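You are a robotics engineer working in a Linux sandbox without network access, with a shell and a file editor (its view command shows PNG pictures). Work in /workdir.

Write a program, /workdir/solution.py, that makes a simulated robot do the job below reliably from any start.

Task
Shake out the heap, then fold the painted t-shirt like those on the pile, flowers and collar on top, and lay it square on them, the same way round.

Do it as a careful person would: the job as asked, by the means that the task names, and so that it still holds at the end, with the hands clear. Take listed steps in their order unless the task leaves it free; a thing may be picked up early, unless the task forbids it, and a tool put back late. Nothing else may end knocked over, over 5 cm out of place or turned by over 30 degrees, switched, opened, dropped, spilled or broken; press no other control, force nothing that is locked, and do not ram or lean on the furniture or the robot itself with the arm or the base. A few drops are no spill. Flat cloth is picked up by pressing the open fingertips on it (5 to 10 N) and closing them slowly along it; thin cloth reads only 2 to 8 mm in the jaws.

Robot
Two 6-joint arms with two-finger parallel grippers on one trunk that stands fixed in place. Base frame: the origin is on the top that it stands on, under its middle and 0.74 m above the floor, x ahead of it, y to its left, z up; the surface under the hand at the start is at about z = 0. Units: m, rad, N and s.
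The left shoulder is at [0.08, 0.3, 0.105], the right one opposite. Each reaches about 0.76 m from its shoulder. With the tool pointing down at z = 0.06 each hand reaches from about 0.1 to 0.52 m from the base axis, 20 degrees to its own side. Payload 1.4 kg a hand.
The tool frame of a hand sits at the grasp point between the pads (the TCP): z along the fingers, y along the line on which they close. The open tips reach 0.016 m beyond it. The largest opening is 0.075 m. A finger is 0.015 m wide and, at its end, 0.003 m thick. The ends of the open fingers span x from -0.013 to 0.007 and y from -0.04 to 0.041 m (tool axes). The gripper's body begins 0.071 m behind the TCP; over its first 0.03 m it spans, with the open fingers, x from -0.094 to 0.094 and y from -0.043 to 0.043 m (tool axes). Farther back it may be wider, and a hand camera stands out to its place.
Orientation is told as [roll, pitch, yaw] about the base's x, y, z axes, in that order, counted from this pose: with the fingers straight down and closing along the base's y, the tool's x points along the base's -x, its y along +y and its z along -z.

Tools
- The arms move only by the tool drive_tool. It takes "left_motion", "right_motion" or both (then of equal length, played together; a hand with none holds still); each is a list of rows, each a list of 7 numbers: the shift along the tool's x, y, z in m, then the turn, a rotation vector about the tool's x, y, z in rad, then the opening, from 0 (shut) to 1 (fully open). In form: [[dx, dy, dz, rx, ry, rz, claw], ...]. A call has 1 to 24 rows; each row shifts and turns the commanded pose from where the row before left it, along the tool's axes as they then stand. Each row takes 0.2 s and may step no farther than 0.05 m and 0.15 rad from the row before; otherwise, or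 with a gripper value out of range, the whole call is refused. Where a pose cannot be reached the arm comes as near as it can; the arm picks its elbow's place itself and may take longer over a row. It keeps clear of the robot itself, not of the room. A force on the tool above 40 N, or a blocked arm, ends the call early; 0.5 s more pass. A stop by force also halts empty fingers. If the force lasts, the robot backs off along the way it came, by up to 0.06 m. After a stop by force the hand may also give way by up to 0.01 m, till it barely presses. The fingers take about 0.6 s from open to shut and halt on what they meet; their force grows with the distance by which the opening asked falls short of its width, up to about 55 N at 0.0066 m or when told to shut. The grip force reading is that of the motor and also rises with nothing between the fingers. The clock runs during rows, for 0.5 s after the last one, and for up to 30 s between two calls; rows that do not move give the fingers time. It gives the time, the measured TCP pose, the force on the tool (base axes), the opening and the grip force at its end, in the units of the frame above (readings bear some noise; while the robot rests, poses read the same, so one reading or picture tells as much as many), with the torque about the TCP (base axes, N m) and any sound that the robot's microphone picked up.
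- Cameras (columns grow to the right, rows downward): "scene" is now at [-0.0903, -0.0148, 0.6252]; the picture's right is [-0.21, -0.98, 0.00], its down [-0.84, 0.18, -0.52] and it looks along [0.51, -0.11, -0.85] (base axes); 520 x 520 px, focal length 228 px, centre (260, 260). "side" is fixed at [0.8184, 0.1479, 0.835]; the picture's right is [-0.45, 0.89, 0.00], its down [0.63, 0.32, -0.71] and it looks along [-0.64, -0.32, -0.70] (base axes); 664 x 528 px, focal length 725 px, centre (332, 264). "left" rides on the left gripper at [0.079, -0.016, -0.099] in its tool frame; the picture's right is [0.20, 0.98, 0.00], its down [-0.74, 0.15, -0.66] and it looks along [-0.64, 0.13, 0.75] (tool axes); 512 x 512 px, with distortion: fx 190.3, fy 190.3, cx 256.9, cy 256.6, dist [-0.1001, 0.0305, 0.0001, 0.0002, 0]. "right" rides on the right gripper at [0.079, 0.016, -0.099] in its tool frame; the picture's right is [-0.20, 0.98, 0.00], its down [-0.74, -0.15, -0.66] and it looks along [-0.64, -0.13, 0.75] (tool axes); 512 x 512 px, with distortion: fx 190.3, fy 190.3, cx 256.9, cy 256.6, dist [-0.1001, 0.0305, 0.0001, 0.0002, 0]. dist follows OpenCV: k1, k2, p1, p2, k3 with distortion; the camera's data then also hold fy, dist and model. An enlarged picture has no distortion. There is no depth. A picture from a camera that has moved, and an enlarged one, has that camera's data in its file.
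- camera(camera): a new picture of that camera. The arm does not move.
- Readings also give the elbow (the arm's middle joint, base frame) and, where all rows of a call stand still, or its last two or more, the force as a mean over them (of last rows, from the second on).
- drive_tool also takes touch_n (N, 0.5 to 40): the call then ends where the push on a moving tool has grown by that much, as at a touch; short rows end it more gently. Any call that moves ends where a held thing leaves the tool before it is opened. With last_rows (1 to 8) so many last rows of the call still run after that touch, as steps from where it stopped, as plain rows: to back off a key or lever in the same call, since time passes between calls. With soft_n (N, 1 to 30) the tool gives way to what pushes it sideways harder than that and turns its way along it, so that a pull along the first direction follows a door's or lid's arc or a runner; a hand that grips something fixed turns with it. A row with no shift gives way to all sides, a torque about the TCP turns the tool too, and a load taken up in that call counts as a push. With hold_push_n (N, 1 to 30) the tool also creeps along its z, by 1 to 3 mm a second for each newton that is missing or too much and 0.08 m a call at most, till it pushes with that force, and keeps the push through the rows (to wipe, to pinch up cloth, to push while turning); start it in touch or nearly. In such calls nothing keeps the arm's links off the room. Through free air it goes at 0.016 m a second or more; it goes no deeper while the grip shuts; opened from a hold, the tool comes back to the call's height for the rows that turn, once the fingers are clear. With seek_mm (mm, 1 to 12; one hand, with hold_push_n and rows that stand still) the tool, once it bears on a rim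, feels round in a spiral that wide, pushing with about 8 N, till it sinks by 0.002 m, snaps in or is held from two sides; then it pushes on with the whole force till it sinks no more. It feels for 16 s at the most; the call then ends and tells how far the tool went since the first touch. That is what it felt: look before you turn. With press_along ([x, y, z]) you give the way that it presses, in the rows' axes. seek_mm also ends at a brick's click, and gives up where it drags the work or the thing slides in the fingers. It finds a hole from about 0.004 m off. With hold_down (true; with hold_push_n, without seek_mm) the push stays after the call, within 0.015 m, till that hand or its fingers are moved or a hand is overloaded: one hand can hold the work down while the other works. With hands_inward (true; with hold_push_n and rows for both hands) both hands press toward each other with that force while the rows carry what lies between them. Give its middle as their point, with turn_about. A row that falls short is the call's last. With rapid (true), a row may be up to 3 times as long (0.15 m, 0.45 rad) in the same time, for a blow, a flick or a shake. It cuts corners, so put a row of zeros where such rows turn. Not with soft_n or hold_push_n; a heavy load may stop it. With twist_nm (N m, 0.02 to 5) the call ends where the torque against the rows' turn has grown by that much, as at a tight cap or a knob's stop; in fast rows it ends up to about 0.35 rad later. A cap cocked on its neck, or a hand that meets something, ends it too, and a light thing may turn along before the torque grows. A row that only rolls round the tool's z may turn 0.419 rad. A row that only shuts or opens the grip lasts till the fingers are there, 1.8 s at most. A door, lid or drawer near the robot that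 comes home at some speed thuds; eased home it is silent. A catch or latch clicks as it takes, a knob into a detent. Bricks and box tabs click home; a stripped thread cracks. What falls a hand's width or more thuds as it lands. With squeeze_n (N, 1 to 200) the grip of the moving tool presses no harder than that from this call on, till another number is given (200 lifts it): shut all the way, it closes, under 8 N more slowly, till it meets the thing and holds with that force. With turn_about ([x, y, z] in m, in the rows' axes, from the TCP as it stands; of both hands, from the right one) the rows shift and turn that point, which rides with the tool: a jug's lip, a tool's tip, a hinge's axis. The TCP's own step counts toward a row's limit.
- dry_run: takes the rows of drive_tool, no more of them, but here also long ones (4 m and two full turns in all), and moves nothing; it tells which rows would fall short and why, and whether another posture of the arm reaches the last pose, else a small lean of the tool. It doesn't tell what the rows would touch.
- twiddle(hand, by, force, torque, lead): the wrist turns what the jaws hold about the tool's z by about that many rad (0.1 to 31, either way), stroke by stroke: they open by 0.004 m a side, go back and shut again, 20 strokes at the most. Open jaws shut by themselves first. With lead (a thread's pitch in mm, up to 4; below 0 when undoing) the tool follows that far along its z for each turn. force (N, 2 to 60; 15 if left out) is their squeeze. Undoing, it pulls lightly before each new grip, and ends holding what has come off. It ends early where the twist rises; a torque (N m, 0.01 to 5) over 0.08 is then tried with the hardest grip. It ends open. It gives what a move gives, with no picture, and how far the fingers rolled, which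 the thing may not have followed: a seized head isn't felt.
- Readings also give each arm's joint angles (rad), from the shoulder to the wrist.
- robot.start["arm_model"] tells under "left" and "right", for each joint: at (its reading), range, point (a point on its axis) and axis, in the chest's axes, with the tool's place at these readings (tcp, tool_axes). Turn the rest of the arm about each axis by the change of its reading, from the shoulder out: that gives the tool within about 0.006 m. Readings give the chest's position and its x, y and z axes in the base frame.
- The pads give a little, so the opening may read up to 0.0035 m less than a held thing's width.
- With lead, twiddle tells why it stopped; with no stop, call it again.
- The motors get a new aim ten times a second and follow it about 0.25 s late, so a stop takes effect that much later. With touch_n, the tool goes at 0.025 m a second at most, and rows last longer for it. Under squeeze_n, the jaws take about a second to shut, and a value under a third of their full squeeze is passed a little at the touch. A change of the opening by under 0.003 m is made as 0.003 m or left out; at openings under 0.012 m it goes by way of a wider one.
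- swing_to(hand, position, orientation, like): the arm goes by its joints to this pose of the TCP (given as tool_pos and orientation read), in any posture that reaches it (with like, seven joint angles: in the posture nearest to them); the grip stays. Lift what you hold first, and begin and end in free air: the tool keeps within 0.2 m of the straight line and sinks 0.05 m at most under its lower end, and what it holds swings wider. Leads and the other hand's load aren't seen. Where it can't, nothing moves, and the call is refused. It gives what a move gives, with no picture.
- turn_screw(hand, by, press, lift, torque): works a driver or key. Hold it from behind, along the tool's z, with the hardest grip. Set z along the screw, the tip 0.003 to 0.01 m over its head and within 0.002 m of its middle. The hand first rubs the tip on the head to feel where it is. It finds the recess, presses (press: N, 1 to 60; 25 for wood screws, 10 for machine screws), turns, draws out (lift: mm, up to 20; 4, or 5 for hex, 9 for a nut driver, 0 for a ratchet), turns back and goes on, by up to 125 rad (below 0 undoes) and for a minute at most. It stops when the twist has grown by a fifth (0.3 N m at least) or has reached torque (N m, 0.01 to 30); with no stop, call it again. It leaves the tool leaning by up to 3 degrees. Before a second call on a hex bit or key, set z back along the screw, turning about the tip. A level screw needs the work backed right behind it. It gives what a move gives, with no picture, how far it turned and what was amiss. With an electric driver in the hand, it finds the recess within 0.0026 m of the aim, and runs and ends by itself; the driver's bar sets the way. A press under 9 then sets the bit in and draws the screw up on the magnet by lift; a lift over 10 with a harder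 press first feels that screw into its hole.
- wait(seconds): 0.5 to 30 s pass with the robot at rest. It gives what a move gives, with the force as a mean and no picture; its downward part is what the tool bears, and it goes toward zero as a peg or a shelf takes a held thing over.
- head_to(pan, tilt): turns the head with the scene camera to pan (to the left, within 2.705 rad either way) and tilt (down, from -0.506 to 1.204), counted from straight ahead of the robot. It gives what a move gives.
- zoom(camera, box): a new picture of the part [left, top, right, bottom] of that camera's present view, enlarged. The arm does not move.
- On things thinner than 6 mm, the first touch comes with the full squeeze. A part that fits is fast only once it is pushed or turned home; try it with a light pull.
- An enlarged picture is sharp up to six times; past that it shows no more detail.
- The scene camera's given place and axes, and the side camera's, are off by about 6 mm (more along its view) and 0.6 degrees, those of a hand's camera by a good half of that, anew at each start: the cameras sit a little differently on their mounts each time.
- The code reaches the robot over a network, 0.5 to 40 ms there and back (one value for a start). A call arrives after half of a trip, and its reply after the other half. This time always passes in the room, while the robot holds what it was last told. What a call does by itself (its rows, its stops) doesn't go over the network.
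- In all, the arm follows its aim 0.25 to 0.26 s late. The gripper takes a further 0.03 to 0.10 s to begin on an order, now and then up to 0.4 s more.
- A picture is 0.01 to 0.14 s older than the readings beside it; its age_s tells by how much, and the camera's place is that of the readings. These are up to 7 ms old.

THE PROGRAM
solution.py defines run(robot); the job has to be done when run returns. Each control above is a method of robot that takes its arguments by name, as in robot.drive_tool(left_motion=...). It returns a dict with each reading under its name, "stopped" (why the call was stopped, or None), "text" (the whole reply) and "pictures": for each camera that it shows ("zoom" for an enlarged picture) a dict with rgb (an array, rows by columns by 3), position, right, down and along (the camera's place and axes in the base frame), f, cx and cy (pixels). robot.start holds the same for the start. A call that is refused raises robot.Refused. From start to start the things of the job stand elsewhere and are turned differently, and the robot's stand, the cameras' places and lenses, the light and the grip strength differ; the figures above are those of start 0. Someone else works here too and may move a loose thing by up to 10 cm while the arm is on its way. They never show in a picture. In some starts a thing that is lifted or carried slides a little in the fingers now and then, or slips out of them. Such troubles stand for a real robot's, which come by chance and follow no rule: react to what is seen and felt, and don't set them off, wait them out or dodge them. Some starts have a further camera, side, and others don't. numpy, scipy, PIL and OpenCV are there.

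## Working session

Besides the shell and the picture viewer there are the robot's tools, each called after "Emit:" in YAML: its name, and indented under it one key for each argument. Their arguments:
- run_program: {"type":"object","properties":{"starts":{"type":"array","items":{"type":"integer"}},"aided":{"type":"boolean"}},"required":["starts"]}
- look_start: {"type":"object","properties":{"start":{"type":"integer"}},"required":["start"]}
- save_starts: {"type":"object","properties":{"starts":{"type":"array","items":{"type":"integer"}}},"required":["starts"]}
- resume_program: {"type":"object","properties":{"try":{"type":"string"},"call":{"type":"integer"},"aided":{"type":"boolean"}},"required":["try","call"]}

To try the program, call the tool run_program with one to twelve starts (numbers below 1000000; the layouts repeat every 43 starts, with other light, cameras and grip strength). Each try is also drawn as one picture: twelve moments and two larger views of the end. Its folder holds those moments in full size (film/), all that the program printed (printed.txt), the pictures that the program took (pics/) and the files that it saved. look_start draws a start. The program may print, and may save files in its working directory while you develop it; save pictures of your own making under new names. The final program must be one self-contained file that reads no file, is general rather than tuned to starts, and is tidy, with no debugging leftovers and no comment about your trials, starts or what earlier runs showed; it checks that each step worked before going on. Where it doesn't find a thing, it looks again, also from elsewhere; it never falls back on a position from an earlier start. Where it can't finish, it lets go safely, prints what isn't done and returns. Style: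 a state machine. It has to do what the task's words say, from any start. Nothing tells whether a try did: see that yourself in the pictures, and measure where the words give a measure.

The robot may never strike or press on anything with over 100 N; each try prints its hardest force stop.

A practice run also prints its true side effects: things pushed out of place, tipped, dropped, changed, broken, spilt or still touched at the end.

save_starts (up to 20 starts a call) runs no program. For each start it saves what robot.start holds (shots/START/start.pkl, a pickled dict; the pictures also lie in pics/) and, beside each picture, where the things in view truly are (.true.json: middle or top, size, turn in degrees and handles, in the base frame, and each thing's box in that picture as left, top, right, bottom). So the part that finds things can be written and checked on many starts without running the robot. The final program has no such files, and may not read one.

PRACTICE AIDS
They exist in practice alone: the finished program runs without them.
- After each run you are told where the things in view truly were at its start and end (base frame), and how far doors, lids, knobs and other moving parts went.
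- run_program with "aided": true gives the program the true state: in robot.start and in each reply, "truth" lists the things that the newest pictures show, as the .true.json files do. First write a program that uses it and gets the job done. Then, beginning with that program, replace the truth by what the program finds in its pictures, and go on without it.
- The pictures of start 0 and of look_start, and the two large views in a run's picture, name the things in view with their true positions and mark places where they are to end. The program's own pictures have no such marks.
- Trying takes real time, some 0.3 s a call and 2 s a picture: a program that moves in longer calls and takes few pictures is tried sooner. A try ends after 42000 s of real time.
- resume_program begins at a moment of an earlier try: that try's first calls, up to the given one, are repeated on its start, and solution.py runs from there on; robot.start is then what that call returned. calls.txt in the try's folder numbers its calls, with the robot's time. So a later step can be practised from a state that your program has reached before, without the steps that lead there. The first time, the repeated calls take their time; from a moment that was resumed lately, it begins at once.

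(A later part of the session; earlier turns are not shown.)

```bash
cd /workdir/dev && cat p3.py e3.py e5.py e6.py mk.sh sm.sh
```

```text
# ------------------------------------------------------------------ motion

def leg(step=0.048, rows=1, curved=False, **goals):
    """A stretch of way, straight or curved round the arm's foot.

    Each hand's goal is (point, axes, jaw), with None for no change.
    """
    return step, rows, curved, goals


def through(goals, step=0.035):
    return [leg(step, **each) for each in goals]


class Arms:
    """Both arms, commanded by where their fingertips are to be."""

    def __init__(self, robot, eye):
        self.robot, self.room = robot, eye.room
        self.reply = robot.start
        self.error = {hand: np.zeros(9) for hand in HANDS}
        self.sent = {hand: self.reading(hand) for hand in HANDS}
        self.wish = {hand: self.sent[hand][1] for hand in HANDS}
        self.jaw = {hand: OPENING for hand in HANDS}
        self.rests, self.balks = {}, 0
        self.dice = np.random.default_rng(0)

    def find_rest(self, hand, eye, cloth):
        """A pose in which the arm hides the least of the table, and none of these points, from the scene camera."""
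        swing, radius, z = np.mgrid[-1.3:0.65:0.1, 0.22:0.58:0.04, 0.1:0.17:0.06].reshape(3, -1)
        points = at(BASE[hand] + radius[:, None] * heading(-SIDE[hand] * swing), z)
        axes = tool_axes(hand, points, np.outer(2 * z + 3 * (radius - 0.38).clip(0), [1, 0, 0]))
        balls = forward(hand, inverse(hand, points, axes))[2]
        table = at(np.mgrid[0.1:0.72:0.04, -0.4:0.45:0.04].reshape(2, -1).T, 0)
        table = table[self.room.inside(table) > 0]
        hidden = [(eye.uncovered(table, each, BALLS) < 0.02).mean() + 2 * (eye.uncovered(cloth, each, BALLS) < 0.04).mean() for each in balls]
        costs = (hidden + 10 * self.room.fault(hand, points, axes) + 2 * (0.035 - self.room.clearance(balls)).clip(0)
                 + 0.03 * norm(points - self.sent[hand][0]))
        self.rests[hand] = points[costs.argmin()], axes[costs.argmin()]

    def reading(self, hand):
        roll, pitch, yaw = self.reply[hand + "_orientation"]
        axes = turn(2, yaw) @ turn(1, pitch) @ turn(0, roll) @ DOWN
        return np.array(self.reply[hand + "_tool_pos"]) + axes @ TIP, axes

    @staticmethod
    def corrected(hand, pose, error):
        """The true pose behind a reading, given offsets of the joints and a shift."""
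        tip, axes, _ = forward(hand, inverse(hand, *pose) + error[:6])
        return tip + error[6:], axes

    def uncorrected(self, hand, point, axes):
        error = self.error[hand]
        return forward(hand, inverse(hand, point - error[6:], axes) - error[:6])[:2]

    def pose(self, hand):
        return self.corrected(hand, self.reading(hand), self.error[hand])

    def aim(self, hand):
        return self.corrected(hand, self.sent[hand], self.error[hand])

    def balls(self, hand):
        return forward(hand, inverse(hand, *self.pose(hand)))[2]

    def width(self, hand):
        return self.reply[hand + "_grip_width"]

    def trace(self, legs):
        """Each hand's way in small steps of point, attitude and jaw; its last wish for axes; where the legs end."""
        ways = {}
        for hand in HANDS:
            point, axes = self.aim(hand)
            ways[hand] = [np.r_[point, attitude(hand, point, axes), self.jaw[hand]]]
        wishes, marks = dict(self.wish), [0]
        for _, _, curved, goals in legs:
            ends = {hand: way[-1].copy() for hand, way in ways.items()}
            for hand, (point, wish, jaw) in goals.items():
                end = ends[hand]
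                end[:3], end[6] = end[:3] if point is None else point, end[6] if jaw is None else jaw
                if point is not None or wish is not None:
                    wishes[hand] = wishes[hand] if wish is None else wish
                    angles = attitude(hand, end[:3], wishes[hand])
                    if wish is None:
                        angles[2] = end[5] + wrap(angles[2] - end[5])
                    end[3:6] = self.room.lean(hand, end[:3], angles)[0]
            count = 1 + int(max(max(norm((ends[hand] - way[-1])[:3]) / 0.02, norm((ends[hand] - way[-1])[3:6]) / 0.12)
                                for hand, way in ways.items()))
            for hand, way in ways.items():
                steps = np.linspace(way[-1], ends[hand], count + 1)
                if curved:
                    outward = steps[[0, -1], :2] - BASE[hand]
                    swing, radius = np.linspace(*np.c_[bearing(outward), norm(outward)], count + 1).T
                    steps[:, :2] = BASE[hand] + radius[:, None] * heading(swing)
                way.extend(steps[1:])
            marks.append(marks[-1] + count)
        return {hand: np.array(way) for hand, way in ways.items()}, wishes, marks

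    def plan(self, legs, unchecked=0):
        """The poses of each moving hand row by row, the last wishes for axes, and the worst fault on the way."""
        ways, wishes, marks = self.trace(legs)
        moving = [hand for hand in HANDS if any(hand in each[-1] for each in legs)]
        for hand in moving:
            ways[hand][:, 3:6] = self.room.lean_along(hand, ways[hand][:, :3], ways[hand][:, 3:6])
        poses = {hand: (way[:, :3], tool_axes(hand, way[:, :3], way[:, 3:6])) for hand, way in ways.items()}
        faults = [self.room.fault(hand, *poses[hand]) for hand in moving] + [crowding(poses["left"], poses["right"])]
        shifts = np.max([norm(np.diff(points, axis=0)) for points, _ in poses.values()], 0)
        turns = np.max([Rotation.from_matrix(axes[:-1].swapaxes(1, 2) @ axes[1:]).magnitude() for _, axes in poses.values()], 0)
        grace = (1.3 - np.r_[0, np.cumsum(shifts)] / 0.2).clip(0, 1)
        fault = max((each - each[0] * grace)[marks[unchecked]:].max() for each in faults)
        stations, careful = [], 0.6 * ndimage.minimum_filter1d(apart(poses["left"], poses["right"]), 7)[1:].clip(0.04)
        for (step, count, _, _), first, last in zip(legs, marks, marks[1:]):
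            steps = np.minimum(step, careful + 2 * (careful - 0.04).clip(0))
            times = np.maximum(np.maximum(shifts / steps, turns / np.where(steps > 0.05, 0.3, 0.14))[first:last], 1e-6)
            times = np.r_[0, np.cumsum(times)]
            count = max(count, int(np.ceil(times[-1] - 0.03)))
            stations += list(np.interp(np.linspace(0, times[-1], count + 1)[1:], times, np.arange(first, last + 1)))
        rows = {hand: np.array([np.interp(stations, np.arange(len(column)), column) for column in ways[hand].T]).T for hand in moving}
        return ({hand: [(row[:3], tool_axes(hand, row[:3], row[3:6]), row[6]) for row in rows[hand]] for hand in moving},
                wishes, fault)

    def rows(self, ways, most_shift, most_turn):
        """Relative rows for drive_tool; a step that is too long is cut up."""
        rows = {hand: [] for hand in ways}
        last = {hand: (self.sent[hand][0] - self.sent[hand][1] @ TIP, self.sent[hand][1]) for hand in ways}
        for poses in zip(*ways.values()):
            goals = {hand: (point - axes @ TIP, axes, jaw) for hand, (point, axes, jaw) in zip(ways, poses)}
            parts = int(max(max(norm(goals[hand][0] - last[hand][0]) / most_shift,
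                                norm(rotvec(last[hand][1], goals[hand][1])) / most_turn) for hand in ways)) + 1
            for hand, (point, axes, jaw) in goals.items():
                shift, spin = (point - last[hand][0]) / parts, rotvec(last[hand][1], axes) / parts
                frame = last[hand][1]
                for _ in range(parts):
                    rows[hand].append([float(v) for v in (*(frame.T @ shift), *spin, np.clip(jaw / OPENING, 0, 1))])
                    frame = frame @ Rotation.from_rotvec(spin).as_matrix()
                last[hand] = point, axes
        return rows

    def move(self, *legs):
        self.move_best([legs])

    def press(self, *legs):
        """Play legs whose goals lie beyond what the hands touch."""
        self.play(*self.plan(legs)[:2], False)

    def move_best(self, routes):
        legs, ways, wishes = self.choose(routes)
        self.play(ways, wishes, any(each[0] > 0.05 for each in legs))

    def choose(self, routes):
        """The first clear one of the routes, else the best if it is nearly clear, with its plan."""
        plans = []
        for legs in routes:
            plans.append((legs, *self.plan(legs)))
            if plans[-1][3] < 0.004:
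                break
        *best, fault = min(plans, key=lambda plan: plan[3])
        if fault > 0.014:
            raise Setback("the arms have no clear way")
        return best

    def move_true(self, legs):
        """Play legs with the hands' lag made up for, if there is room for that."""
        self.move_best([self.made_up(legs), legs])

    def play(self, ways, wishes, rapid):
        ways = {hand: [(*self.uncorrected(hand, point, axes), jaw) for point, axes, jaw in way]
                for hand, way in ways.items()}
        rows = self.rows(ways, *((0.149, 0.449) if rapid else (0.0499, 0.149)))
        self.wish = wishes
        options = {"rapid": True} if rapid else {}
        for first in range(0, max(map(len, rows.values())), 24):
            part = {hand + "_motion": rows[hand][first:first + 24] for hand in rows}
            self.reply = self.robot.drive_tool(**part, **options)
            stopped = self.reply["stopped"]
            trouble = stopped or ("hand out of reach" in self.reply["text"] and "a hand fell short")
            if trouble:
                for hand in ways:
                    self.jaw[hand] = part[hand + "_motion"][-1][6] * OPENING
                    self.settle(hand, not stopped)
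                raise Setback(trouble)
        for hand, way in ways.items():
            self.sent[hand], self.jaw[hand] = way[-1][:2], way[-1][2]

    def settle(self, hand, anew):
        """Take the measured pose for the commanded one, as it is after a stop or else once it is sent anew."""
        self.sent[hand] = self.reading(hand)
        if anew:
            with suppress(self.robot.Refused):
                self.reply = self.robot.swing_to(hand=hand, position=self.reply[hand + "_tool_pos"], like=self.reply[hand + "_joint angles"],
                                                 orientation=self.reply[hand + "_orientation"])

    @staticmethod
    def pressing(hand, point, axes, force):
        """The pose to send a hand to, so that its soft joints press straight down at a point with a force."""
        q = inverse(hand, point, axes)
        levers = (forward(hand, q[..., None, :] + 0.01 * np.eye(6))[0] - forward(hand, q[..., None, :])[0])[..., 2] / 0.01
        tip, axes, _ = forward(hand, q - force * levers / STIFFNESS)
        return tip - 0.004 * UP, axes

    def pinch_options(self, hand, point, closing, slack, rough=False):
        """The best axes for level fingertips that close near a direction, and their costs."""
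        yaw, tilt = np.radians(np.mgrid[-180:180:20, -39:40:13] if rough else np.mgrid[-180:180:10, -48:49:6]).reshape(2, -1)
        point, closing = point[..., None, :], closing[..., None, :]
        axes = turn(2, bearing(closing) - np.pi / 2 + yaw) @ turn(1, tilt) @ DOWN
        faults = self.room.fault(hand, point, axes) * (1 + rough)
        if not rough:
            faults += self.room.fault(hand, *self.pressing(hand, point, axes, 8.0)) + self.room.fault(hand, point + 0.055 * UP, axes)
        roll = attitude(hand, point, axes)[..., 2]
        costs = 1000 * faults + (np.sin(yaw) / slack) ** 4 + 2 * tilt ** 2 + 12 * tilt ** 4 + 0.1 * roll ** 2 + 100 * (np.abs(roll) > 1.85)
        best = np.argsort(costs)[..., :12 if rough else 90]
        return np.take_along_axis(axes, best[..., None, None], -3), np.take_along_axis(costs, best, -1)

    def attitudes(self, ways, wishes):
        """Goals that take both hands on from their first poses, turned as nearly as room allows to the wished axes; their cost."""
        grid = np.mgrid[-0.6:1.81:0.15, -0.9:0.91:0.3, -1.8:1.81:0.45].reshape(3, -1).T
        stages = []
        for i in range(len(ways["left"])):
            options, edge = [], unit(ways["left"][i] - ways["right"][i])
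            for hand in HANDS:
                point, wish = ways[hand][i], wishes[hand][i]
                angles = np.vstack([attitude(hand, point, wish), grid])
                axes = tool_axes(hand, point, angles)
                balls = forward(hand, inverse(hand, point, axes))[2]
                costs = 300 * self.room.fault(hand, point, axes) + 2 * (1 - axes @ (edge @ wish) @ edge) + 0.7 * (1 - axes[:, :, 2] @ wish[:, 2])
                best = np.argsort(costs)[:150] if stages else [0]
                options.append((angles[best], costs[best], balls[best, 4:]))
            angles, costs, balls = zip(*options)
            gaps = cdist(balls[0].reshape(-1, 3), balls[1].reshape(-1, 3)).reshape(balls[0].shape[:2] * 2) - BERTHS[4:, None, None] - BERTHS[4:]
            total = costs[0][:, None] + costs[1] + 400 * (0.03 - gaps.min((1, 3))).clip(0)
            changes = [cdist(now, before, "sqeuclidean") for now, before in zip(angles, stages[-1][0] if stages else angles)]
            if stages:
                total += (((stages[-1][1] + changes[0][..., None]).min(1))[:, None] + changes[1]).min(2)
            stages.append((angles, total, changes))
        chosen, ahead = [], 0
        for angles, total, changes in reversed(stages):
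            picks = np.unravel_index((total + ahead).argmin(), total.shape)
            ahead = changes[0][picks[0]][:, None] + changes[1][picks[1]]
            chosen.insert(0, [each[pick] for each, pick in zip(angles, picks)])
        return self.polished(ways, wishes, np.array(chosen))

    def polished(self, ways, wishes, rough):
        """Goals with rough attitudes bettered, so that the arms keep clear between the marks too; their cost."""
        marks = np.arange(len(rough))
        blend = (1 - np.abs(np.arange(0.25, marks[-1] + 0.1, 0.25)[:, None] - marks)).clip(0)
        edges = ways["left"] - ways["right"]
        edges = (edges / norm(edges)[:, None])[..., None]

        def misfits(free):
            angles = np.concatenate([np.broadcast_to(rough[:1], (len(free), 1, 2, 3)), free.reshape(len(free), -1, 2, 3)], 1)
            parts, poses = [np.diff(angles, axis=1), 10 * (np.abs(angles[..., 1:]) - [1.25, 1.88]).clip(0)], []
            for i, hand in enumerate(HANDS):
                points = blend @ ways[hand]
                poses.append((points, tool_axes(hand, points, blend @ angles[:, :, i])))
                astray = tool_axes(hand, ways[hand], angles[:, :, i]) - wishes[hand]
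                parts += [150 * self.room.fault(hand, *poses[-1]), astray @ wishes[hand].swapaxes(1, 2) @ edges, 0.6 * astray[..., 2]]
            parts.append(200 * (0.03 - apart(*poses)).clip(0))
            return np.hstack([part.reshape(len(free), -1) for part in parts])

        def slopes(free):
            values = misfits(free + 0.01 * np.eye(len(free) + 1, len(free), -1))
            return (values[1:] - values[0]).T / 0.01
< truncated lines 264-314 >
...t = 0.12 if self.room.pile and self.room.pile.distance(ends).min() < 0.02 else 0.09
        lifts = {hand: (at(self.aim(hand)[0], height), None, None) for hand in goals if self.aim(hand)[0][2] < height - 0.02}
        overs = {hand: (at(point, max(height, point[2])), *rest) for hand, (point, *rest) in goals.items()}
        downs = {hand: goal for hand, goal in goals.items() if goal[0][2] < height}

        def route(turns):
            if not turns:
                return list(self.detour(goals))
            swings = [leg(0.08, curved=True, **{hand: overs[hand] for hand in hands if hand in overs}) for hands in turns]
            return [each for each in (leg(0.07, **lifts), *swings, leg(0.03, **downs)) if each[-1]]

        orders = [[HANDS], [HANDS[:1], HANDS[1:]], [HANDS[1:], HANDS[:1]]][:2 * len(goals) - 1] + [None] * 2
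        first, self.balks = self.balks % len(orders), self.balks + 1
        self.move_best(filter(None, map(route, orders[first:] + orders[:first])))
        self.balks = 0

    def park(self, *hands):
        """Take hands out of the scene camera's view of the table; where no way is found, the robot is left to find one."""
        goals = {hand: (*self.rests[hand], None) for hand in hands or HANDS if norm(self.aim(hand)[0] - self.rests[hand][0]) > 0.04}
        for hand in goals if self.balks >= 3 else ():
            with suppress(self.robot.Refused):
                self.reply = self.robot.swing_to(hand=hand, position=(goals[hand][0] + 0.04 * UP).tolist(),
                                                 orientation=Rotation.from_matrix(goals[hand][1] @ DOWN).as_euler("xyz").tolist())
                self.sent[hand] = self.reading(hand)
        if goals:
            self.travel(**goals)


def calibrate(arms, eye):
    """Show the fingertips over free spots of the table, touch them, and fit the arms' and the camera's errors."""
    grid, room = eye.GRID, eye.room
    sights, touches = [], []
    for hand in HANDS:
        options = []
        for xy in np.mgrid[0.16:0.6:0.035, -0.3:0.31:0.035].reshape(2, -1).T:
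            point = at(xy, 0.04)
            angles, fault = room.lean(hand, point, np.zeros(3))
            if fault > 0 or abs(angles[0]) > 0.5 or room.inside(xy) < 0.05:
                continue
            axes = tool_axes(hand, point, angles + np.outer([-0.9, -0.45, 0, 0.45, 0.9], UP))
            poses = {hand: (point, axes), OTHER[hand]: arms.aim(OTHER[hand])}
            faults = room.fault(hand, point, axes) + room.fault(hand, at(xy, 0), axes) + crowding(poses["left"], poses["right"])
            margins = [min(eye.uncovered(point, balls[:-2], BALLS[:-2] + 0.012), eye.uncovered(point, arms.balls(OTHER[hand]), BALLS))
                       for balls in forward(hand, inverse(hand, point, axes))[2]] - 100 * faults
            if margins.max() > 0.02:
                options.append((point, axes[margins.argmax()]))
        tried, wanted = [], len(sights) + 6
        while len(sights) < wanted and len(tried) < 9:
            free = -grid.depth(eye.view().cloth)
            options = [(point, axes) for point, axes in options if grid.sample(free, point) > 0.05]
            if not options:
                break
            apart = [min([norm(point - t) for t in tried], default=-norm(point - [0.3, 0, 0])) for point, _ in options]
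            point, axes = options.pop(int(np.argmax(apart)))
            tried.append(point)
            try:
                arms.travel(**{hand: (point, axes, 0.0)})
                pose = arms.reading(hand)
                picture = eye.close_up([pose[0] + 0.07 * at(heading(k * np.pi / 2), 0) for k in range(4)])
                pixel = find_fingertip(picture, pose[0], pose[1][:, 2])
                if pixel is not None:
                    sights.append((hand, pose, picture, pixel))
                arms.press(leg(0.008, **{hand: (*arms.pressing(hand, at(point, -0.004), axes, 4.0), None)}))
                touches.append((hand, arms.reading(hand)))
            except Setback:
                continue
        arms.park(hand)
    fit_errors(arms, eye, sights, touches)


def fit_errors(arms, eye, sights, touches):
    spread = np.array([0.01] * 3 + [0.006] * 3 + ([0.015, 0.015, 0.02, 0.04, 0.04, 0.03] + [0.003] * 3) * 2)

    def misfit(x):
        errors = dict(zip(HANDS, x[6:].reshape(2, 9)))
        gaps = [Arms.corrected(hand, pose, errors[hand])[0][2] for hand, pose in touches]
        for hand, pose, picture, pixel in sights:
            point, _ = Arms.corrected(hand, pose, errors[hand])
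            gaps += list((project(picture, point, x[:6]) - pixel) * norm(point - picture["position"]) / picture["f"])
        return np.array(gaps) / 0.002

    def soft(x):
        gaps = misfit(x * spread)
        return np.r_[gaps / (1 + (gaps / 2.5) ** 2) ** 0.35, x]

    x = least_squares(soft, np.zeros(24), max_nfev=12).x * spread
    eye.error = x[:6]
    arms.error = dict(zip(HANDS, x[6:].reshape(2, 9)))
def _mark(im,g,lie):
    P=lambda c:np.round(g.cell(c)[...,::-1]).astype(np.int32)
    for p in P(lie.placed(lie.fit,lie.RIM)): cv2.circle(im,tuple(p.tolist()),1,(255,255,0),-1)
def _plain(o,skip): return {k:v for k,v in vars(o).items() if k not in skip}
class Dev(Job):
    def __init__(s,robot):
        s.robot=robot;super().__init__(robot);s.state='start'
    @classmethod
    def resumed(cls,robot,run,pkl):
        c=pickle.load(open(f'/workdir/runs/{run}/cal.pkl','rb'));d=pickle.load(open(f'/workdir/runs/{run}/{pkl}.pkl','rb'));pickle.dump(c,open('cal.pkl','wb'))
        def init(e,robot):
            e.robot=robot;e.error,e.table_blue,e.whole=c['err'],c['tb'],c['whole'];r=c['room'];e.room=Room(r['normals'],r['offsets'],r['walled'])
            if not c.get('v2'): e.error=(e.error.reshape(2,3)@camera_axes(e.whole)).ravel()
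        Eye.__init__=init
        if 'arms' in d: robot.start=dict(d['arms']['reply'])
        s=cls(robot);robot.n=d['n'];s.arms.error=c['aerr'];s.pile=Pile.__new__(Pile);vars(s.pile).update(d['pile']);s.pile.eye=s.eye;s.room.pile=s.pile;s.pile.covered=False
        if 'arms' in d: vars(s.arms).update(d['arms']);vars(s).update(d['job'])
        else:
            for h in HANDS: s.arms.rests[h]=s.arms.pose(h);s.arms.jaw[h]=0.04
        if 'gauge' in c: s.gauge=Gauge.__new__(Gauge);vars(s.gauge).update(c['gauge'],eye=s.eye,pile=s.pile)
        return s
    def regauge(s):
        if not s.gauge:
            s.gauge=Gauge(s.eye,s.pile);c=pickle.load(open('cal.pkl','rb'));c['gauge']=_plain(s.gauge,['eye','pile']);pickle.dump(c,open('cal.pkl','wb'))
    def relief(s,pts,yellow):
        G=Grid((-0.16,0.16),(-0.16,0.16),0.002);o=np.argsort(pts[:,2]);k=np.round(G.cell(pts[o])).astype(int).clip(0,G.shape[0]-1)
        h=np.zeros(G.shape);h[k[:,0],k[:,1]]=pts[o,2];h=np.where(h>0,h,cv2.dilate(h,np.ones((3,3))))
        im=cv2.applyColorMap(((h-0.02)/0.09*255).clip(0,255).astype('u1'),cv2.COLORMAP_TURBO)[...,::-1]*(h>0)[...,None]
        y=k[yellow[o]];im[y[:,0],y[:,1]]=255;im=cv2.resize(im,None,fx=3,fy=3,interpolation=0)
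        Q=lambda c:np.round(3*G.cell((np.array(c)[...,:2]-s.pile.middle)@s.pile.axes)[...,::-1]+1).astype('i4');t=s.robot.shirt()
        if t:
            T=sorted([x for x in s.robot.truth if x['name'].startswith('folded')],key=lambda x:-x['centre'][2])[0]
            cv2.polylines(im,[Q(np.array(T['centre'][:2])+spun(np.array([[1,1],[1,-1],[-1,-1],[-1,1]])*[.0945,.1145],np.radians(np.array(T['yaw']))))],True,(255,255,255),1)
            for q in t['corners']+[t['neck']]: cv2.circle(im,Q(q).tolist(),4,(255,0,255),-1)
            for q in t['own_corners']: cv2.circle(im,Q(q).tolist(),4,(0,0,0),1)
        keep('relief',im);pickle.dump((pts,yellow,s.robot.truth,_plain(s.pile,['eye']),s.G),open(f'k{_count[0]:03d}_relief.pkl','wb'))
    def look(s):
        g=super().look();t=s.robot.shirt()
        im=g.view.rgb.copy();P=lambda c:tuple(s.grid.cell(c)[::-1].astype(int).tolist())
        for c,d,_ in g.corners: cv2.circle(im,P(c),7,(255,0,255),1)
        cv2.drawContours(im,cv2.findContours(s.pile.mask(s.grid).astype('u1'),0,1)[0],-1,(0,255,0),1)
        txt=''
        if s.state=='judge' and s.grid.area(g.mask)>0.05:
            lie=Lie(g);_mark(im,s.grid,lie);txt=f'{lie.misfit*1000:.1f}'
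        if t:
            for i,c in enumerate(t['own_corners']+[t['neck']]): cv2.circle(im,P(c),3,[(255,0,0),(255,0,0),(0,255,0),(0,255,0),(255,255,255)][i],-1)
            print('TRUTH',t['own_corners'],t['neck'],t['lies_open'],t['top_z'])
        print('LOOK',s.state,txt,'area',round(s.grid.area(g.mask),3),'pile',s.pile.middle,round(np.degrees(s.pile.angle)))
        im=im[70:440,110:530].copy();cv2.putText(im,f's{START} {txt}',(290,16),0,0.55,(200,0,0),2)
        s.save(im,g.view.picture)
        return g
    def save(s,im,pic):
        keep(s.state,im,dict(pic=pic,truth=s.robot.truth,pile=_plain(s.pile,['eye']),n=s.robot.n,
            arms=dict(_plain(s.arms,['robot','room','reach']),reply={k:v for k,v in s.arms.reply.items() if k!='pictures'}),job={k:v for k,v in vars(s).items() if k in('collar','folds','holds','holding','tugs')}))
    def survey(s):
        out=super().survey();eye,arms=s.eye,s.arms
        pickle.dump(dict(err=eye.error,aerr=arms.error,tb=eye.table_blue,room=_plain(eye.room,['pile']),whole=eye.whole,pile=_plain(s.pile,['eye']),v2=True,gauge=_plain(s.gauge,['eye','pile'])),open('cal.pkl','wb'))
        return out
    def site(s,*a):
        t=time.process_time();o=super().site(*a);print('SITE',list(a[0]),o[0].origin,np.degrees(o[0].angle).round(),round(o[1],2),'cpu',round(time.process_time()-t,2));return o
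    def snap(s,name='hang'):
        keep(name,s.robot.camera(camera='scene')['pictures']['scene']['rgb'][:400,60:460])
    def shake(s,*a):
        super().shake(*a)
        if len(s.holding)==2 and SNAP: s.snap()
    def tauten(s,g,*a):
        o=super().tauten(g,*a);print('SPAN',round(o+norm(g['left'][0]-g['right'][0]),3),[attitude(h,*g[h][:2]).round(1).tolist() for h in HANDS],'w',[s.arms.width(h) for h in HANDS]);return o
    def judge(s):
        o=super().judge()
        if s.folds>=2: b=s.box;print('BOX',b.frame.origin,np.degrees(b.frame.angle).round(),np.round([2*b.width,2*b.length,b.fill,b.bulge],3))
        return o
    def hanging(s):
        p=np.mean([s.arms.pose(h)[0] for h in s.holding],0)
        keep('carry',s.eye.close_up([p+[x,y,z] for x in(-.15,.15) for y in(-.15,.15) for z in(0.03,-0.3)])['rgb'])
    def inspect(s):
        s.arms.park();pic=s.eye.view(s.pile.middle,0.22).picture;t=s.robot.shirt()
        if t:
            P=sorted([x for x in s.robot.truth if x['name'].startswith('folded')],key=lambda x:-x['centre'][2])[0];A=turn(2,np.radians(P['yaw']))[:2,:2]
            o=lambda c:(1000*np.r_[(np.array(c[:2])-P['centre'][:2])@A,c[2]]).round().astype(int).tolist()
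            print('FINAL',t);print('OWN corners',[o(c) for c in t['corners']],'neck',o(t['neck']),'hem,cuffs',[o(c) for c in t['own_corners']],'top',t['top_z'],'est',o([*s.pile.middle,0]))
        s.save(pic['rgb'],pic);G=s.gauge.pictures();s.gauge.pictures=lambda:G;m=s.gauge.measure();del s.gauge.pictures;s.G=G;s.relief(*m);s.gauge.measure=lambda:m
        try: o=super().inspect()
        finally: del s.gauge.measure
        v=s.verdict;print('CHECK flanks',(v.flanks*1000).round().tolist(),'off',(v.offsets*1000).round(),'bulge',(v.bulges*1000).round(),np.round(list(v.measures.values()),1),'OK' if o is None else 'REDO')
        return o
    def pinch(s,grips,*a,**k):
        print('PINCH',{h:(p[:2],attitude(h,p,R).round(2)) for h,(p,R) in grips.items()});super().pinch(grips,*a,**k)
        if s.state in CAMS: s.cams()
    def best_course(s,*a):
        o=super().best_course(*a)
        if s.state=='fold_half':
            A=turn(2,s.box.frame.angle)
            for h,g in o[1].items():
                R=o[2][-3][h][1];print('  LANDING',h,'x',round(s.box.frame.own(g.point)[0],3),'closing',(g.axes[:,1]@A).round(2),'collar dir',(R@g.axes.T@A[:,1]@A).round(2),'fingers',(R[:,2]@A).round(2))
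        return o
    def cams(s):
        keep('cams',np.hstack([s.robot.camera(camera=h)['pictures'][h]['rgb'][100:400,160:360] for h in HANDS]))
    def release(s,*h,**k):
        if s.state in CAMS: s.cams()
        super().release(*h,**k)
_plan,_best,_play=Arms.plan,Arms.choose,Arms.play
_faults=[]
def _logged(s,legs,*a):
    out=_plan(s,legs,*a);_faults.append((round(float(out[2]),3),{h:w[-1][0].round(2) for h,w in out[0].items()}))
    return out
def _moved(s,routes,**k):
    _faults.clear()
    try: return _best(s,routes,**k)
    finally:
        if _faults[-1][0]>0.004: print('  faults',[f for f,_ in _faults],_faults[0][1])
def _played(s,ways,*a):
    _play(s,ways,*a);print('  [lag',*[(1000*(s.aim(h)[0]-s.pose(h)[0])).round() for h in ways],'tip',*[s.pose(h)[0] for h in ways],0)
Arms.plan,Arms.choose,Arms.play=_logged,_moved,_played
SNAP=True;CAMS=()
def drive(job,state,steps,until=()):
    import traceback
    for _ in range(steps):
        if state is None or state.__name__ in until: break
        job.state=state.__name__;print('STATE',job.state,'call',job.robot.n,'t',job.robot.clock,'wall',round(time.time()-job.robot.t0))
        try: state=state()
        except Setback as e:
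            print('SETBACK',e);job.failed.append(state);state=job.recover if job.failed.count(state)<8 else None
        except Exception:
            print(traceback.format_exc());break
        if time.time()-job.robot.t0>WALL and job.state=='judge' and state.__name__ not in LATE: break
WALL=6000;LATE=('fold_half','stack','inspect')
RUN=int((re.findall(r'(\d+)_start',os.getcwd()) or [0])[-1])
SNAP=False;WALL=4200
JAW,LEVEL,LAND,TWIST=0.04,0.032,0.01,float(os.environ.get('TW',0))
class X(Dev):
    def judge(s):
        o=super().judge()
        if s.folds>1 and o!=s.inspect: keep('top',s.eye.view(s.sight.middle,0.24 if s.folds<3 else 0.17).picture['rgb'])
        return o
def run(robot):
    job=X(Spy(robot))
    drive(job,job.survey,70)
SNAP=False;WALL=4200
JAW,LEVEL,LAND,TWIST=0.04,0.032,0.01,0.9
class X(Dev):
    def judge(s):
        o=super().judge()
        if s.folds>2 and o!=s.inspect: keep('top',s.eye.view(s.sight.middle,0.24 if s.folds<3 else 0.17).picture['rgb'])
        return o
def run(robot):
    print('BEGIN',time.ctime())
    job=X.resumed(Spy(robot),f'091_start{START}',{1:'k008_judge',9:'k007_judge',16:'k008_judge'}[START])
    drive(job,job.judge,8,until=('take_corner','take_off','tug','stack'))
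    print('END',time.ctime())
#!/bin/bash
cd /workdir/dev; cat p[0-9].py hook.py "$@" > ../solution.py; python3 -m py_compile ../solution.py && echo built
#!/bin/bash
# one line per run
for d in "$@"; do echo "== $(basename $d)"; grep -E '^(STATE|SETBACK|LOOK judge|BOX|OWN|Trace|SPAN|KEEP.*judge|NOT|CHECK)' $d/log.txt | sed -E 's/ call.*//; s/^STATE //; s/LOOK judge ([0-9.]*) area ([0-9.]*).*/[\1]/; s/^SPAN ([0-9.]*).*/sp\1/; s/^KEEP k0*([0-9]*)_judge ([0-9]*)/k\1@\2/' | grep -v '^judge' | tr '\n' ' '; echo; done
```

```bash
cd /workdir/dev && cat hook.py; ls ../runs/091_start9 ../runs/091_start16 ../runs/093_* ../runs/092_*; grep -h -E '^(OWN|CHECK)' ../runs/0[789]*/log.txt | tail -60
```

```text
# ================================================================ development hooks
import builtins, os, re, time, pickle
np.set_printoptions(precision=3, suppress=True, linewidth=220)
_log = open('log.txt', 'w', buffering=1)
def print(*a, **k): builtins.print(*a, file=_log, **k)
START = int(re.findall(r'start(\d+)', os.getcwd())[-1])
class Spy:
    def __init__(s, robot):
        s._r = robot; s.start = robot.start; s.Refused = robot.Refused; s.n = 0; s.clock = 0; s.truth = robot.start.get('truth'); s.t0 = time.time()
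    def __getattr__(s, name):
        def call(**k):
            t = time.time(); out = getattr(s._r, name)(**k); s.n += 1
            if out.get('truth'): s.truth = out['truth']
            if 'clock' in out:
                extra = [l for l in out['text'].split('\n') if not l.startswith(('left_', 'right_', 'chest', 'clock', 'head', 'stops so')) and 'joints allow' not in l]
                hs = [h for h in HANDS if h + '_motion' in k]
                print(f'  [{s.n} {name} wall {time.time()-t:.0f} dt {out["clock"]-s.clock:.1f} t {out["clock"]}]', *[f'{h[0].upper()} {out[h+"_tool_pos"]} F{out[h+"_wrist_force"]} w {out[h+"_grip_width"]}' for h in hs], *(['!!', extra] if extra else []))
                s.clock = out['clock']
            return out
        return call
    def shirt(s):
        return next((t for t in s.truth or [] if t['name'].startswith('painted t')), None)
_count = [0]
def keep(name, im, obj=None):
    _count[0] += 1
    f = f'k{_count[0]:03d}_{name}'
    print('KEEP', f, obj['n'] if obj else '')
    cv2.imwrite(f + '.jpg', im[..., ::-1], [cv2.IMWRITE_JPEG_QUALITY, 92])
    if obj: pickle.dump(obj, open(f + '.pkl', 'wb'))
../runs/091_start16:
cal.pkl
calls.txt
film
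film.png
k001_judge.jpg
k001_judge.pkl
k002_shake_out.jpg
k002_shake_out.pkl
k003_judge.jpg
k003_judge.pkl
k004_shake_out.jpg
k004_shake_out.pkl
k005_judge.jpg
k005_judge.pkl
k006_judge.jpg
k006_judge.pkl
k007_judge.jpg
k007_judge.pkl
k008_judge.jpg
k008_judge.pkl
k009_top.jpg
k010_judge.jpg
k010_judge.pkl
k011_top.jpg
k012_inspect.jpg
k012_inspect.pkl
k013_relief.jpg
k013_relief.pkl
k014_inspect.jpg
k014_inspect.pkl
k015_relief.jpg
k015_relief.pkl
k016_inspect.jpg
k016_inspect.pkl
k017_relief.jpg
k017_relief.pkl
k018_shake_out.jpg
k018_shake_out.pkl
k019_judge.jpg
k019_judge.pkl
log.txt
pics
printed.txt
solution.py

../runs/091_start9:
cal.pkl
calls.txt
film
film.png
k001_judge.jpg
k001_judge.pkl
k002_shake_out.jpg
k002_shake_out.pkl
k003_judge.jpg
k003_judge.pkl
k004_shake_out.jpg
k004_shake_out.pkl
k005_judge.jpg
k005_judge.pkl
k006_judge.jpg
k006_judge.pkl
k007_judge.jpg
k007_judge.pkl
k008_top.jpg
k009_judge.jpg
k009_judge.pkl
k010_top.jpg
k011_judge.jpg
k011_judge.pkl
k012_top.jpg
k013_inspect.jpg
k013_inspect.pkl
k014_relief.jpg
k014_relief.pkl
k015_shake_out.jpg
k015_shake_out.pkl
k016_judge.jpg
k016_judge.pkl
log.txt
pics
printed.txt
solution.py

../runs/092_start1:
cal.pkl
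calls.txt
film
film.png
k001_judge.jpg
k001_judge.pkl
k002_judge.jpg
k002_judge.pkl
k003_top.jpg
log.txt
pics
printed.txt
solution.py

../runs/093_start9:
cal.pkl
calls.txt
film
film.png
k001_judge.jpg
k001_judge.pkl
k002_judge.jpg
k002_judge.pkl
k003_top.jpg
log.txt
pics
printed.txt
solution.py
OWN corners [[79, -110, 57], [113, 89, 38], [-61, 110, 66], [-84, -110, 54]] neck [20, 115, 42] hem,cuffs [[-41, 33, 57], [34, 63, 48], [73, 36, 56], [-90, 49, 58]] top 0.084 est [-7, 1, 0]
OWN corners [[-91, -113, 53], [91, -103, 50], [120, 105, 34], [-104, 80, 54]] neck [-10, 112, 43] hem,cuffs [[-105, 60, 35], [54, 49, 45], [35, 47, 47], [-47, 41, 56]] top 0.098 est [-8, -7, 0]
OWN corners [[-64, -133, 61], [100, -104, 58], [81, 90, 44], [-62, 90, 50]] neck [-19, 50, 62] hem,cuffs [[-45, 85, 65], [25, 83, 50], [23, -1, 51], [-7, -39, 47]] top 0.087 est [-8, -7, 0]
OWN corners [[96, -87, 62], [107, 110, 54], [-96, 113, 47], [-77, -102, 68]] neck [-5, 119, 33] hem,cuffs [[-11, 59, 50], [17, 62, 53], [38, 52, 63], [-31, 62, 52]] top 0.079 est [-4, -4, 0]
OWN corners [[-78, -117, 49], [108, -98, 47], [67, 103, 50], [-104, 65, 46]] neck [13, 70, 51] hem,cuffs [[-42, 66, 51], [8, 88, 51], [48, -2, 59], [34, 22, 52]] top 0.09 est [-8, -3, 0]
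OWN corners [[-76, -132, 68], [75, -127, 59], [115, 49, 14], [-21, 72, 53]] neck [9, -53, 78] hem,cuffs [[51, 44, 51], [116, 36, 46], [95, -14, 58], [-38, -98, 103]] top 0.129 est [-2, -6, 0]
OWN corners [[-94, -116, 56], [85, -114, 50], [73, 102, 44], [-81, 95, 49]] neck [3, 52, 53] hem,cuffs [[-16, 79, 59], [22, 96, 52], [33, -5, 59], [-53, -38, 49]] top 0.088 est [-8, -7, 0]
OWN corners [[87, -101, 56], [83, 98, 46], [-79, 100, 48], [-90, -105, 59]] neck [-11, 81, 53] hem,cuffs [[-5, 88, 52], [25, 90, 53], [13, -21, 47], [-53, -34, 50]] top 0.08 est [-5, -6, 0]
OWN corners [[-81, -120, 58], [97, -120, 61], [98, 86, 46], [-88, 77, 50]] neck [11, 57, 55] hem,cuffs [[-22, 74, 54], [41, 83, 50], [74, -18, 52], [-95, -32, 38]] top 0.088 est [-1, 0, 0]
OWN corners [[-38, -179, 61], [71, -116, 41], [49, 72, 44], [-89, 4, 44]] neck [-14, -127, 90] hem,cuffs [[-12, 11, 57], [-22, 40, 52], [60, -9, 53], [-72, -146, 58]] top 0.129 est [-2, -6, 0]
OWN corners [[-29, -64, 60], [264, -92, 7], [319, 238, 16], [-128, 112, 3]] neck [20, -73, 43] hem,cuffs [[147, 42, 2], [310, 226, 2], [253, -96, 11], [-121, 85, 3]] top 0.06 est [-6, 5, 0]
CHECK off [ 82.  45. -23. -21.] bulge [40. 38. 25. 14.] [4.1 2.7 2.5 0.  0.4 inf] REDO
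OWN corners [[7, -146, 2], [297, -78, 12], [318, 237, 7], [-129, 93, 14]] neck [104, 98, 41] hem,cuffs [[7, -146, 2], [297, -78, 12], [315, 227, 19], [-129, 73, 25]] top 0.08 est [-6, 5, 0]
CHECK off [ 74.  53. -26. -10.] bulge [40. 25. 23. 22.] [ 3.7  2.2  2.5 -0.1  0.5  inf] REDO
OWN corners [[119, -99, 52], [89, 83, 66], [-143, 28, 2], [-75, -123, 50]] neck [-3, 89, 43] hem,cuffs [[-143, 28, 2], [8, 51, 48], [40, 22, 60], [-90, -16, 48]] top 0.088 est [-3, -4, 0]
CHECK off [ 23. -17.  -2.  -4.] bulge [ 8.  7. 12.  3.] [1.2 1.  0.8 0.  0.8 0.5] REDO
OWN corners [[-77, -113, 54], [109, -94, 43], [119, 81, 42], [-85, 99, 54]] neck [7, 103, 43] hem,cuffs [[-40, 52, 50], [41, 77, 49], [79, 37, 60], [-58, 38, 55]] top 0.082 est [-2, 10, 0]
CHECK off [ 33. -10. -19.   5.] bulge [15.  5. 10.  3.] [ 1.7  0.7  0.9 -0.2  0.7  0.4] REDO
OWN corners [[-85, -122, 53], [99, -112, 51], [86, 99, 60], [-101, 65, 56]] neck [-19, 89, 43] hem,cuffs [[-56, 61, 53], [9, 64, 51], [18, 24, 60], [-73, -33, 68]] top 0.086 est [-12, -7, 0]
CHECK off [ 26. -13.  -7.  -3.] bulge [47.  7.  8.  5.] [ 1.3  0.9  3.  -0.5  0.9  0.2] REDO
OWN corners [[-83, -102, 59], [97, -136, 60], [148, 32, 33], [-34, 91, 67]] neck [65, 72, 44] hem,cuffs [[4, 34, 64], [77, 57, 47], [92, -15, 53], [-77, 30, 57]] top 0.079 est [14, -10, 0]
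CHECK off [ 27. -16.  -0.  -6.] bulge [ 8.  7. 20.  3.] [ 1.4  1.2  1.2 -0.   0.7  0.7] REDO
OWN corners [[82, -120, 55], [136, 43, 39], [-54, 84, 61], [-88, -107, 55]] neck [51, 75, 54] hem,cuffs [[-2, 60, 50], [63, 70, 48], [74, 3, 67], [-67, 30, 60]] top 0.087 est [-8, -6, 0]
CHECK off [ 37. -24. -22.  -8.] bulge [24. 14. 10. 10.] [ 1.9  1.5  1.5 -0.1  0.8  1.2] REDO
OWN corners [[-79, -112, 58], [69, -121, 66], [125, 55, 48], [-60, 95, 62]] neck [39, 78, 43] hem,cuffs [[-10, 53, 52], [44, 42, 49], [45, -7, 65], [-17, 20, 51]] top 0.098 est [-4, -3, 0]
CHECK flanks [[-75.0, 132.0], [-88.0, 110.0]] off [ 31. -17. -12.   5.] bulge [10. 12. 10.  5.] [1.5 0.8 0.8 0.3 0.9 0.5] REDO
OWN corners [[-84, -111, 55], [84, -104, 58], [112, 59, 56], [-87, 88, 54]] neck [15, 81, 43] hem,cuffs [[-8, 55, 52], [43, 43, 49], [34, -8, 61], [-20, 19, 50]] top 0.102 est [-4, -3, 0]
CHECK flanks [[-97.0, 128.0], [-100.0, 103.0]] off [ 26. -20.   8.   0.] bulge [18. 17.  3.  5.] [1.3 1.5 1.1 0.2 1.  0.6] REDO
OWN corners [[-85, -111, 54], [72, -107, 58], [104, 60, 58], [-104, 86, 55]] neck [-2, 85, 43] hem,cuffs [[-8, 55, 52], [43, 43, 50], [29, -8, 53], [-22, 18, 50]] top 0.107 est [-4, -3, 0]
CHECK flanks [[-107.0, 120.0], [-105.0, 95.0]] off [ 26. -20.  13.  -5.] bulge [27. 15.  7.  5.] [1.3 1.8 1.7 0.1 1.1 0.7] REDO
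OWN corners [[81, -94, 53], [87, 90, 65], [-108, 75, 50], [-83, -107, 54]] neck [-15, 93, 50] hem,cuffs [[-35, 82, 53], [56, 79, 48], [28, 19, 62], [-20, 16, 46]] top 0.092 est [2, 6, 0]
CHECK flanks [[-107.0, 98.0], [-91.0, 88.0]] off [  4. -18.  14.  -8.] bulge [5. 8. 3. 3.] [0.9 1.2 0.5 0.2 0.9 0.1] REDO
```

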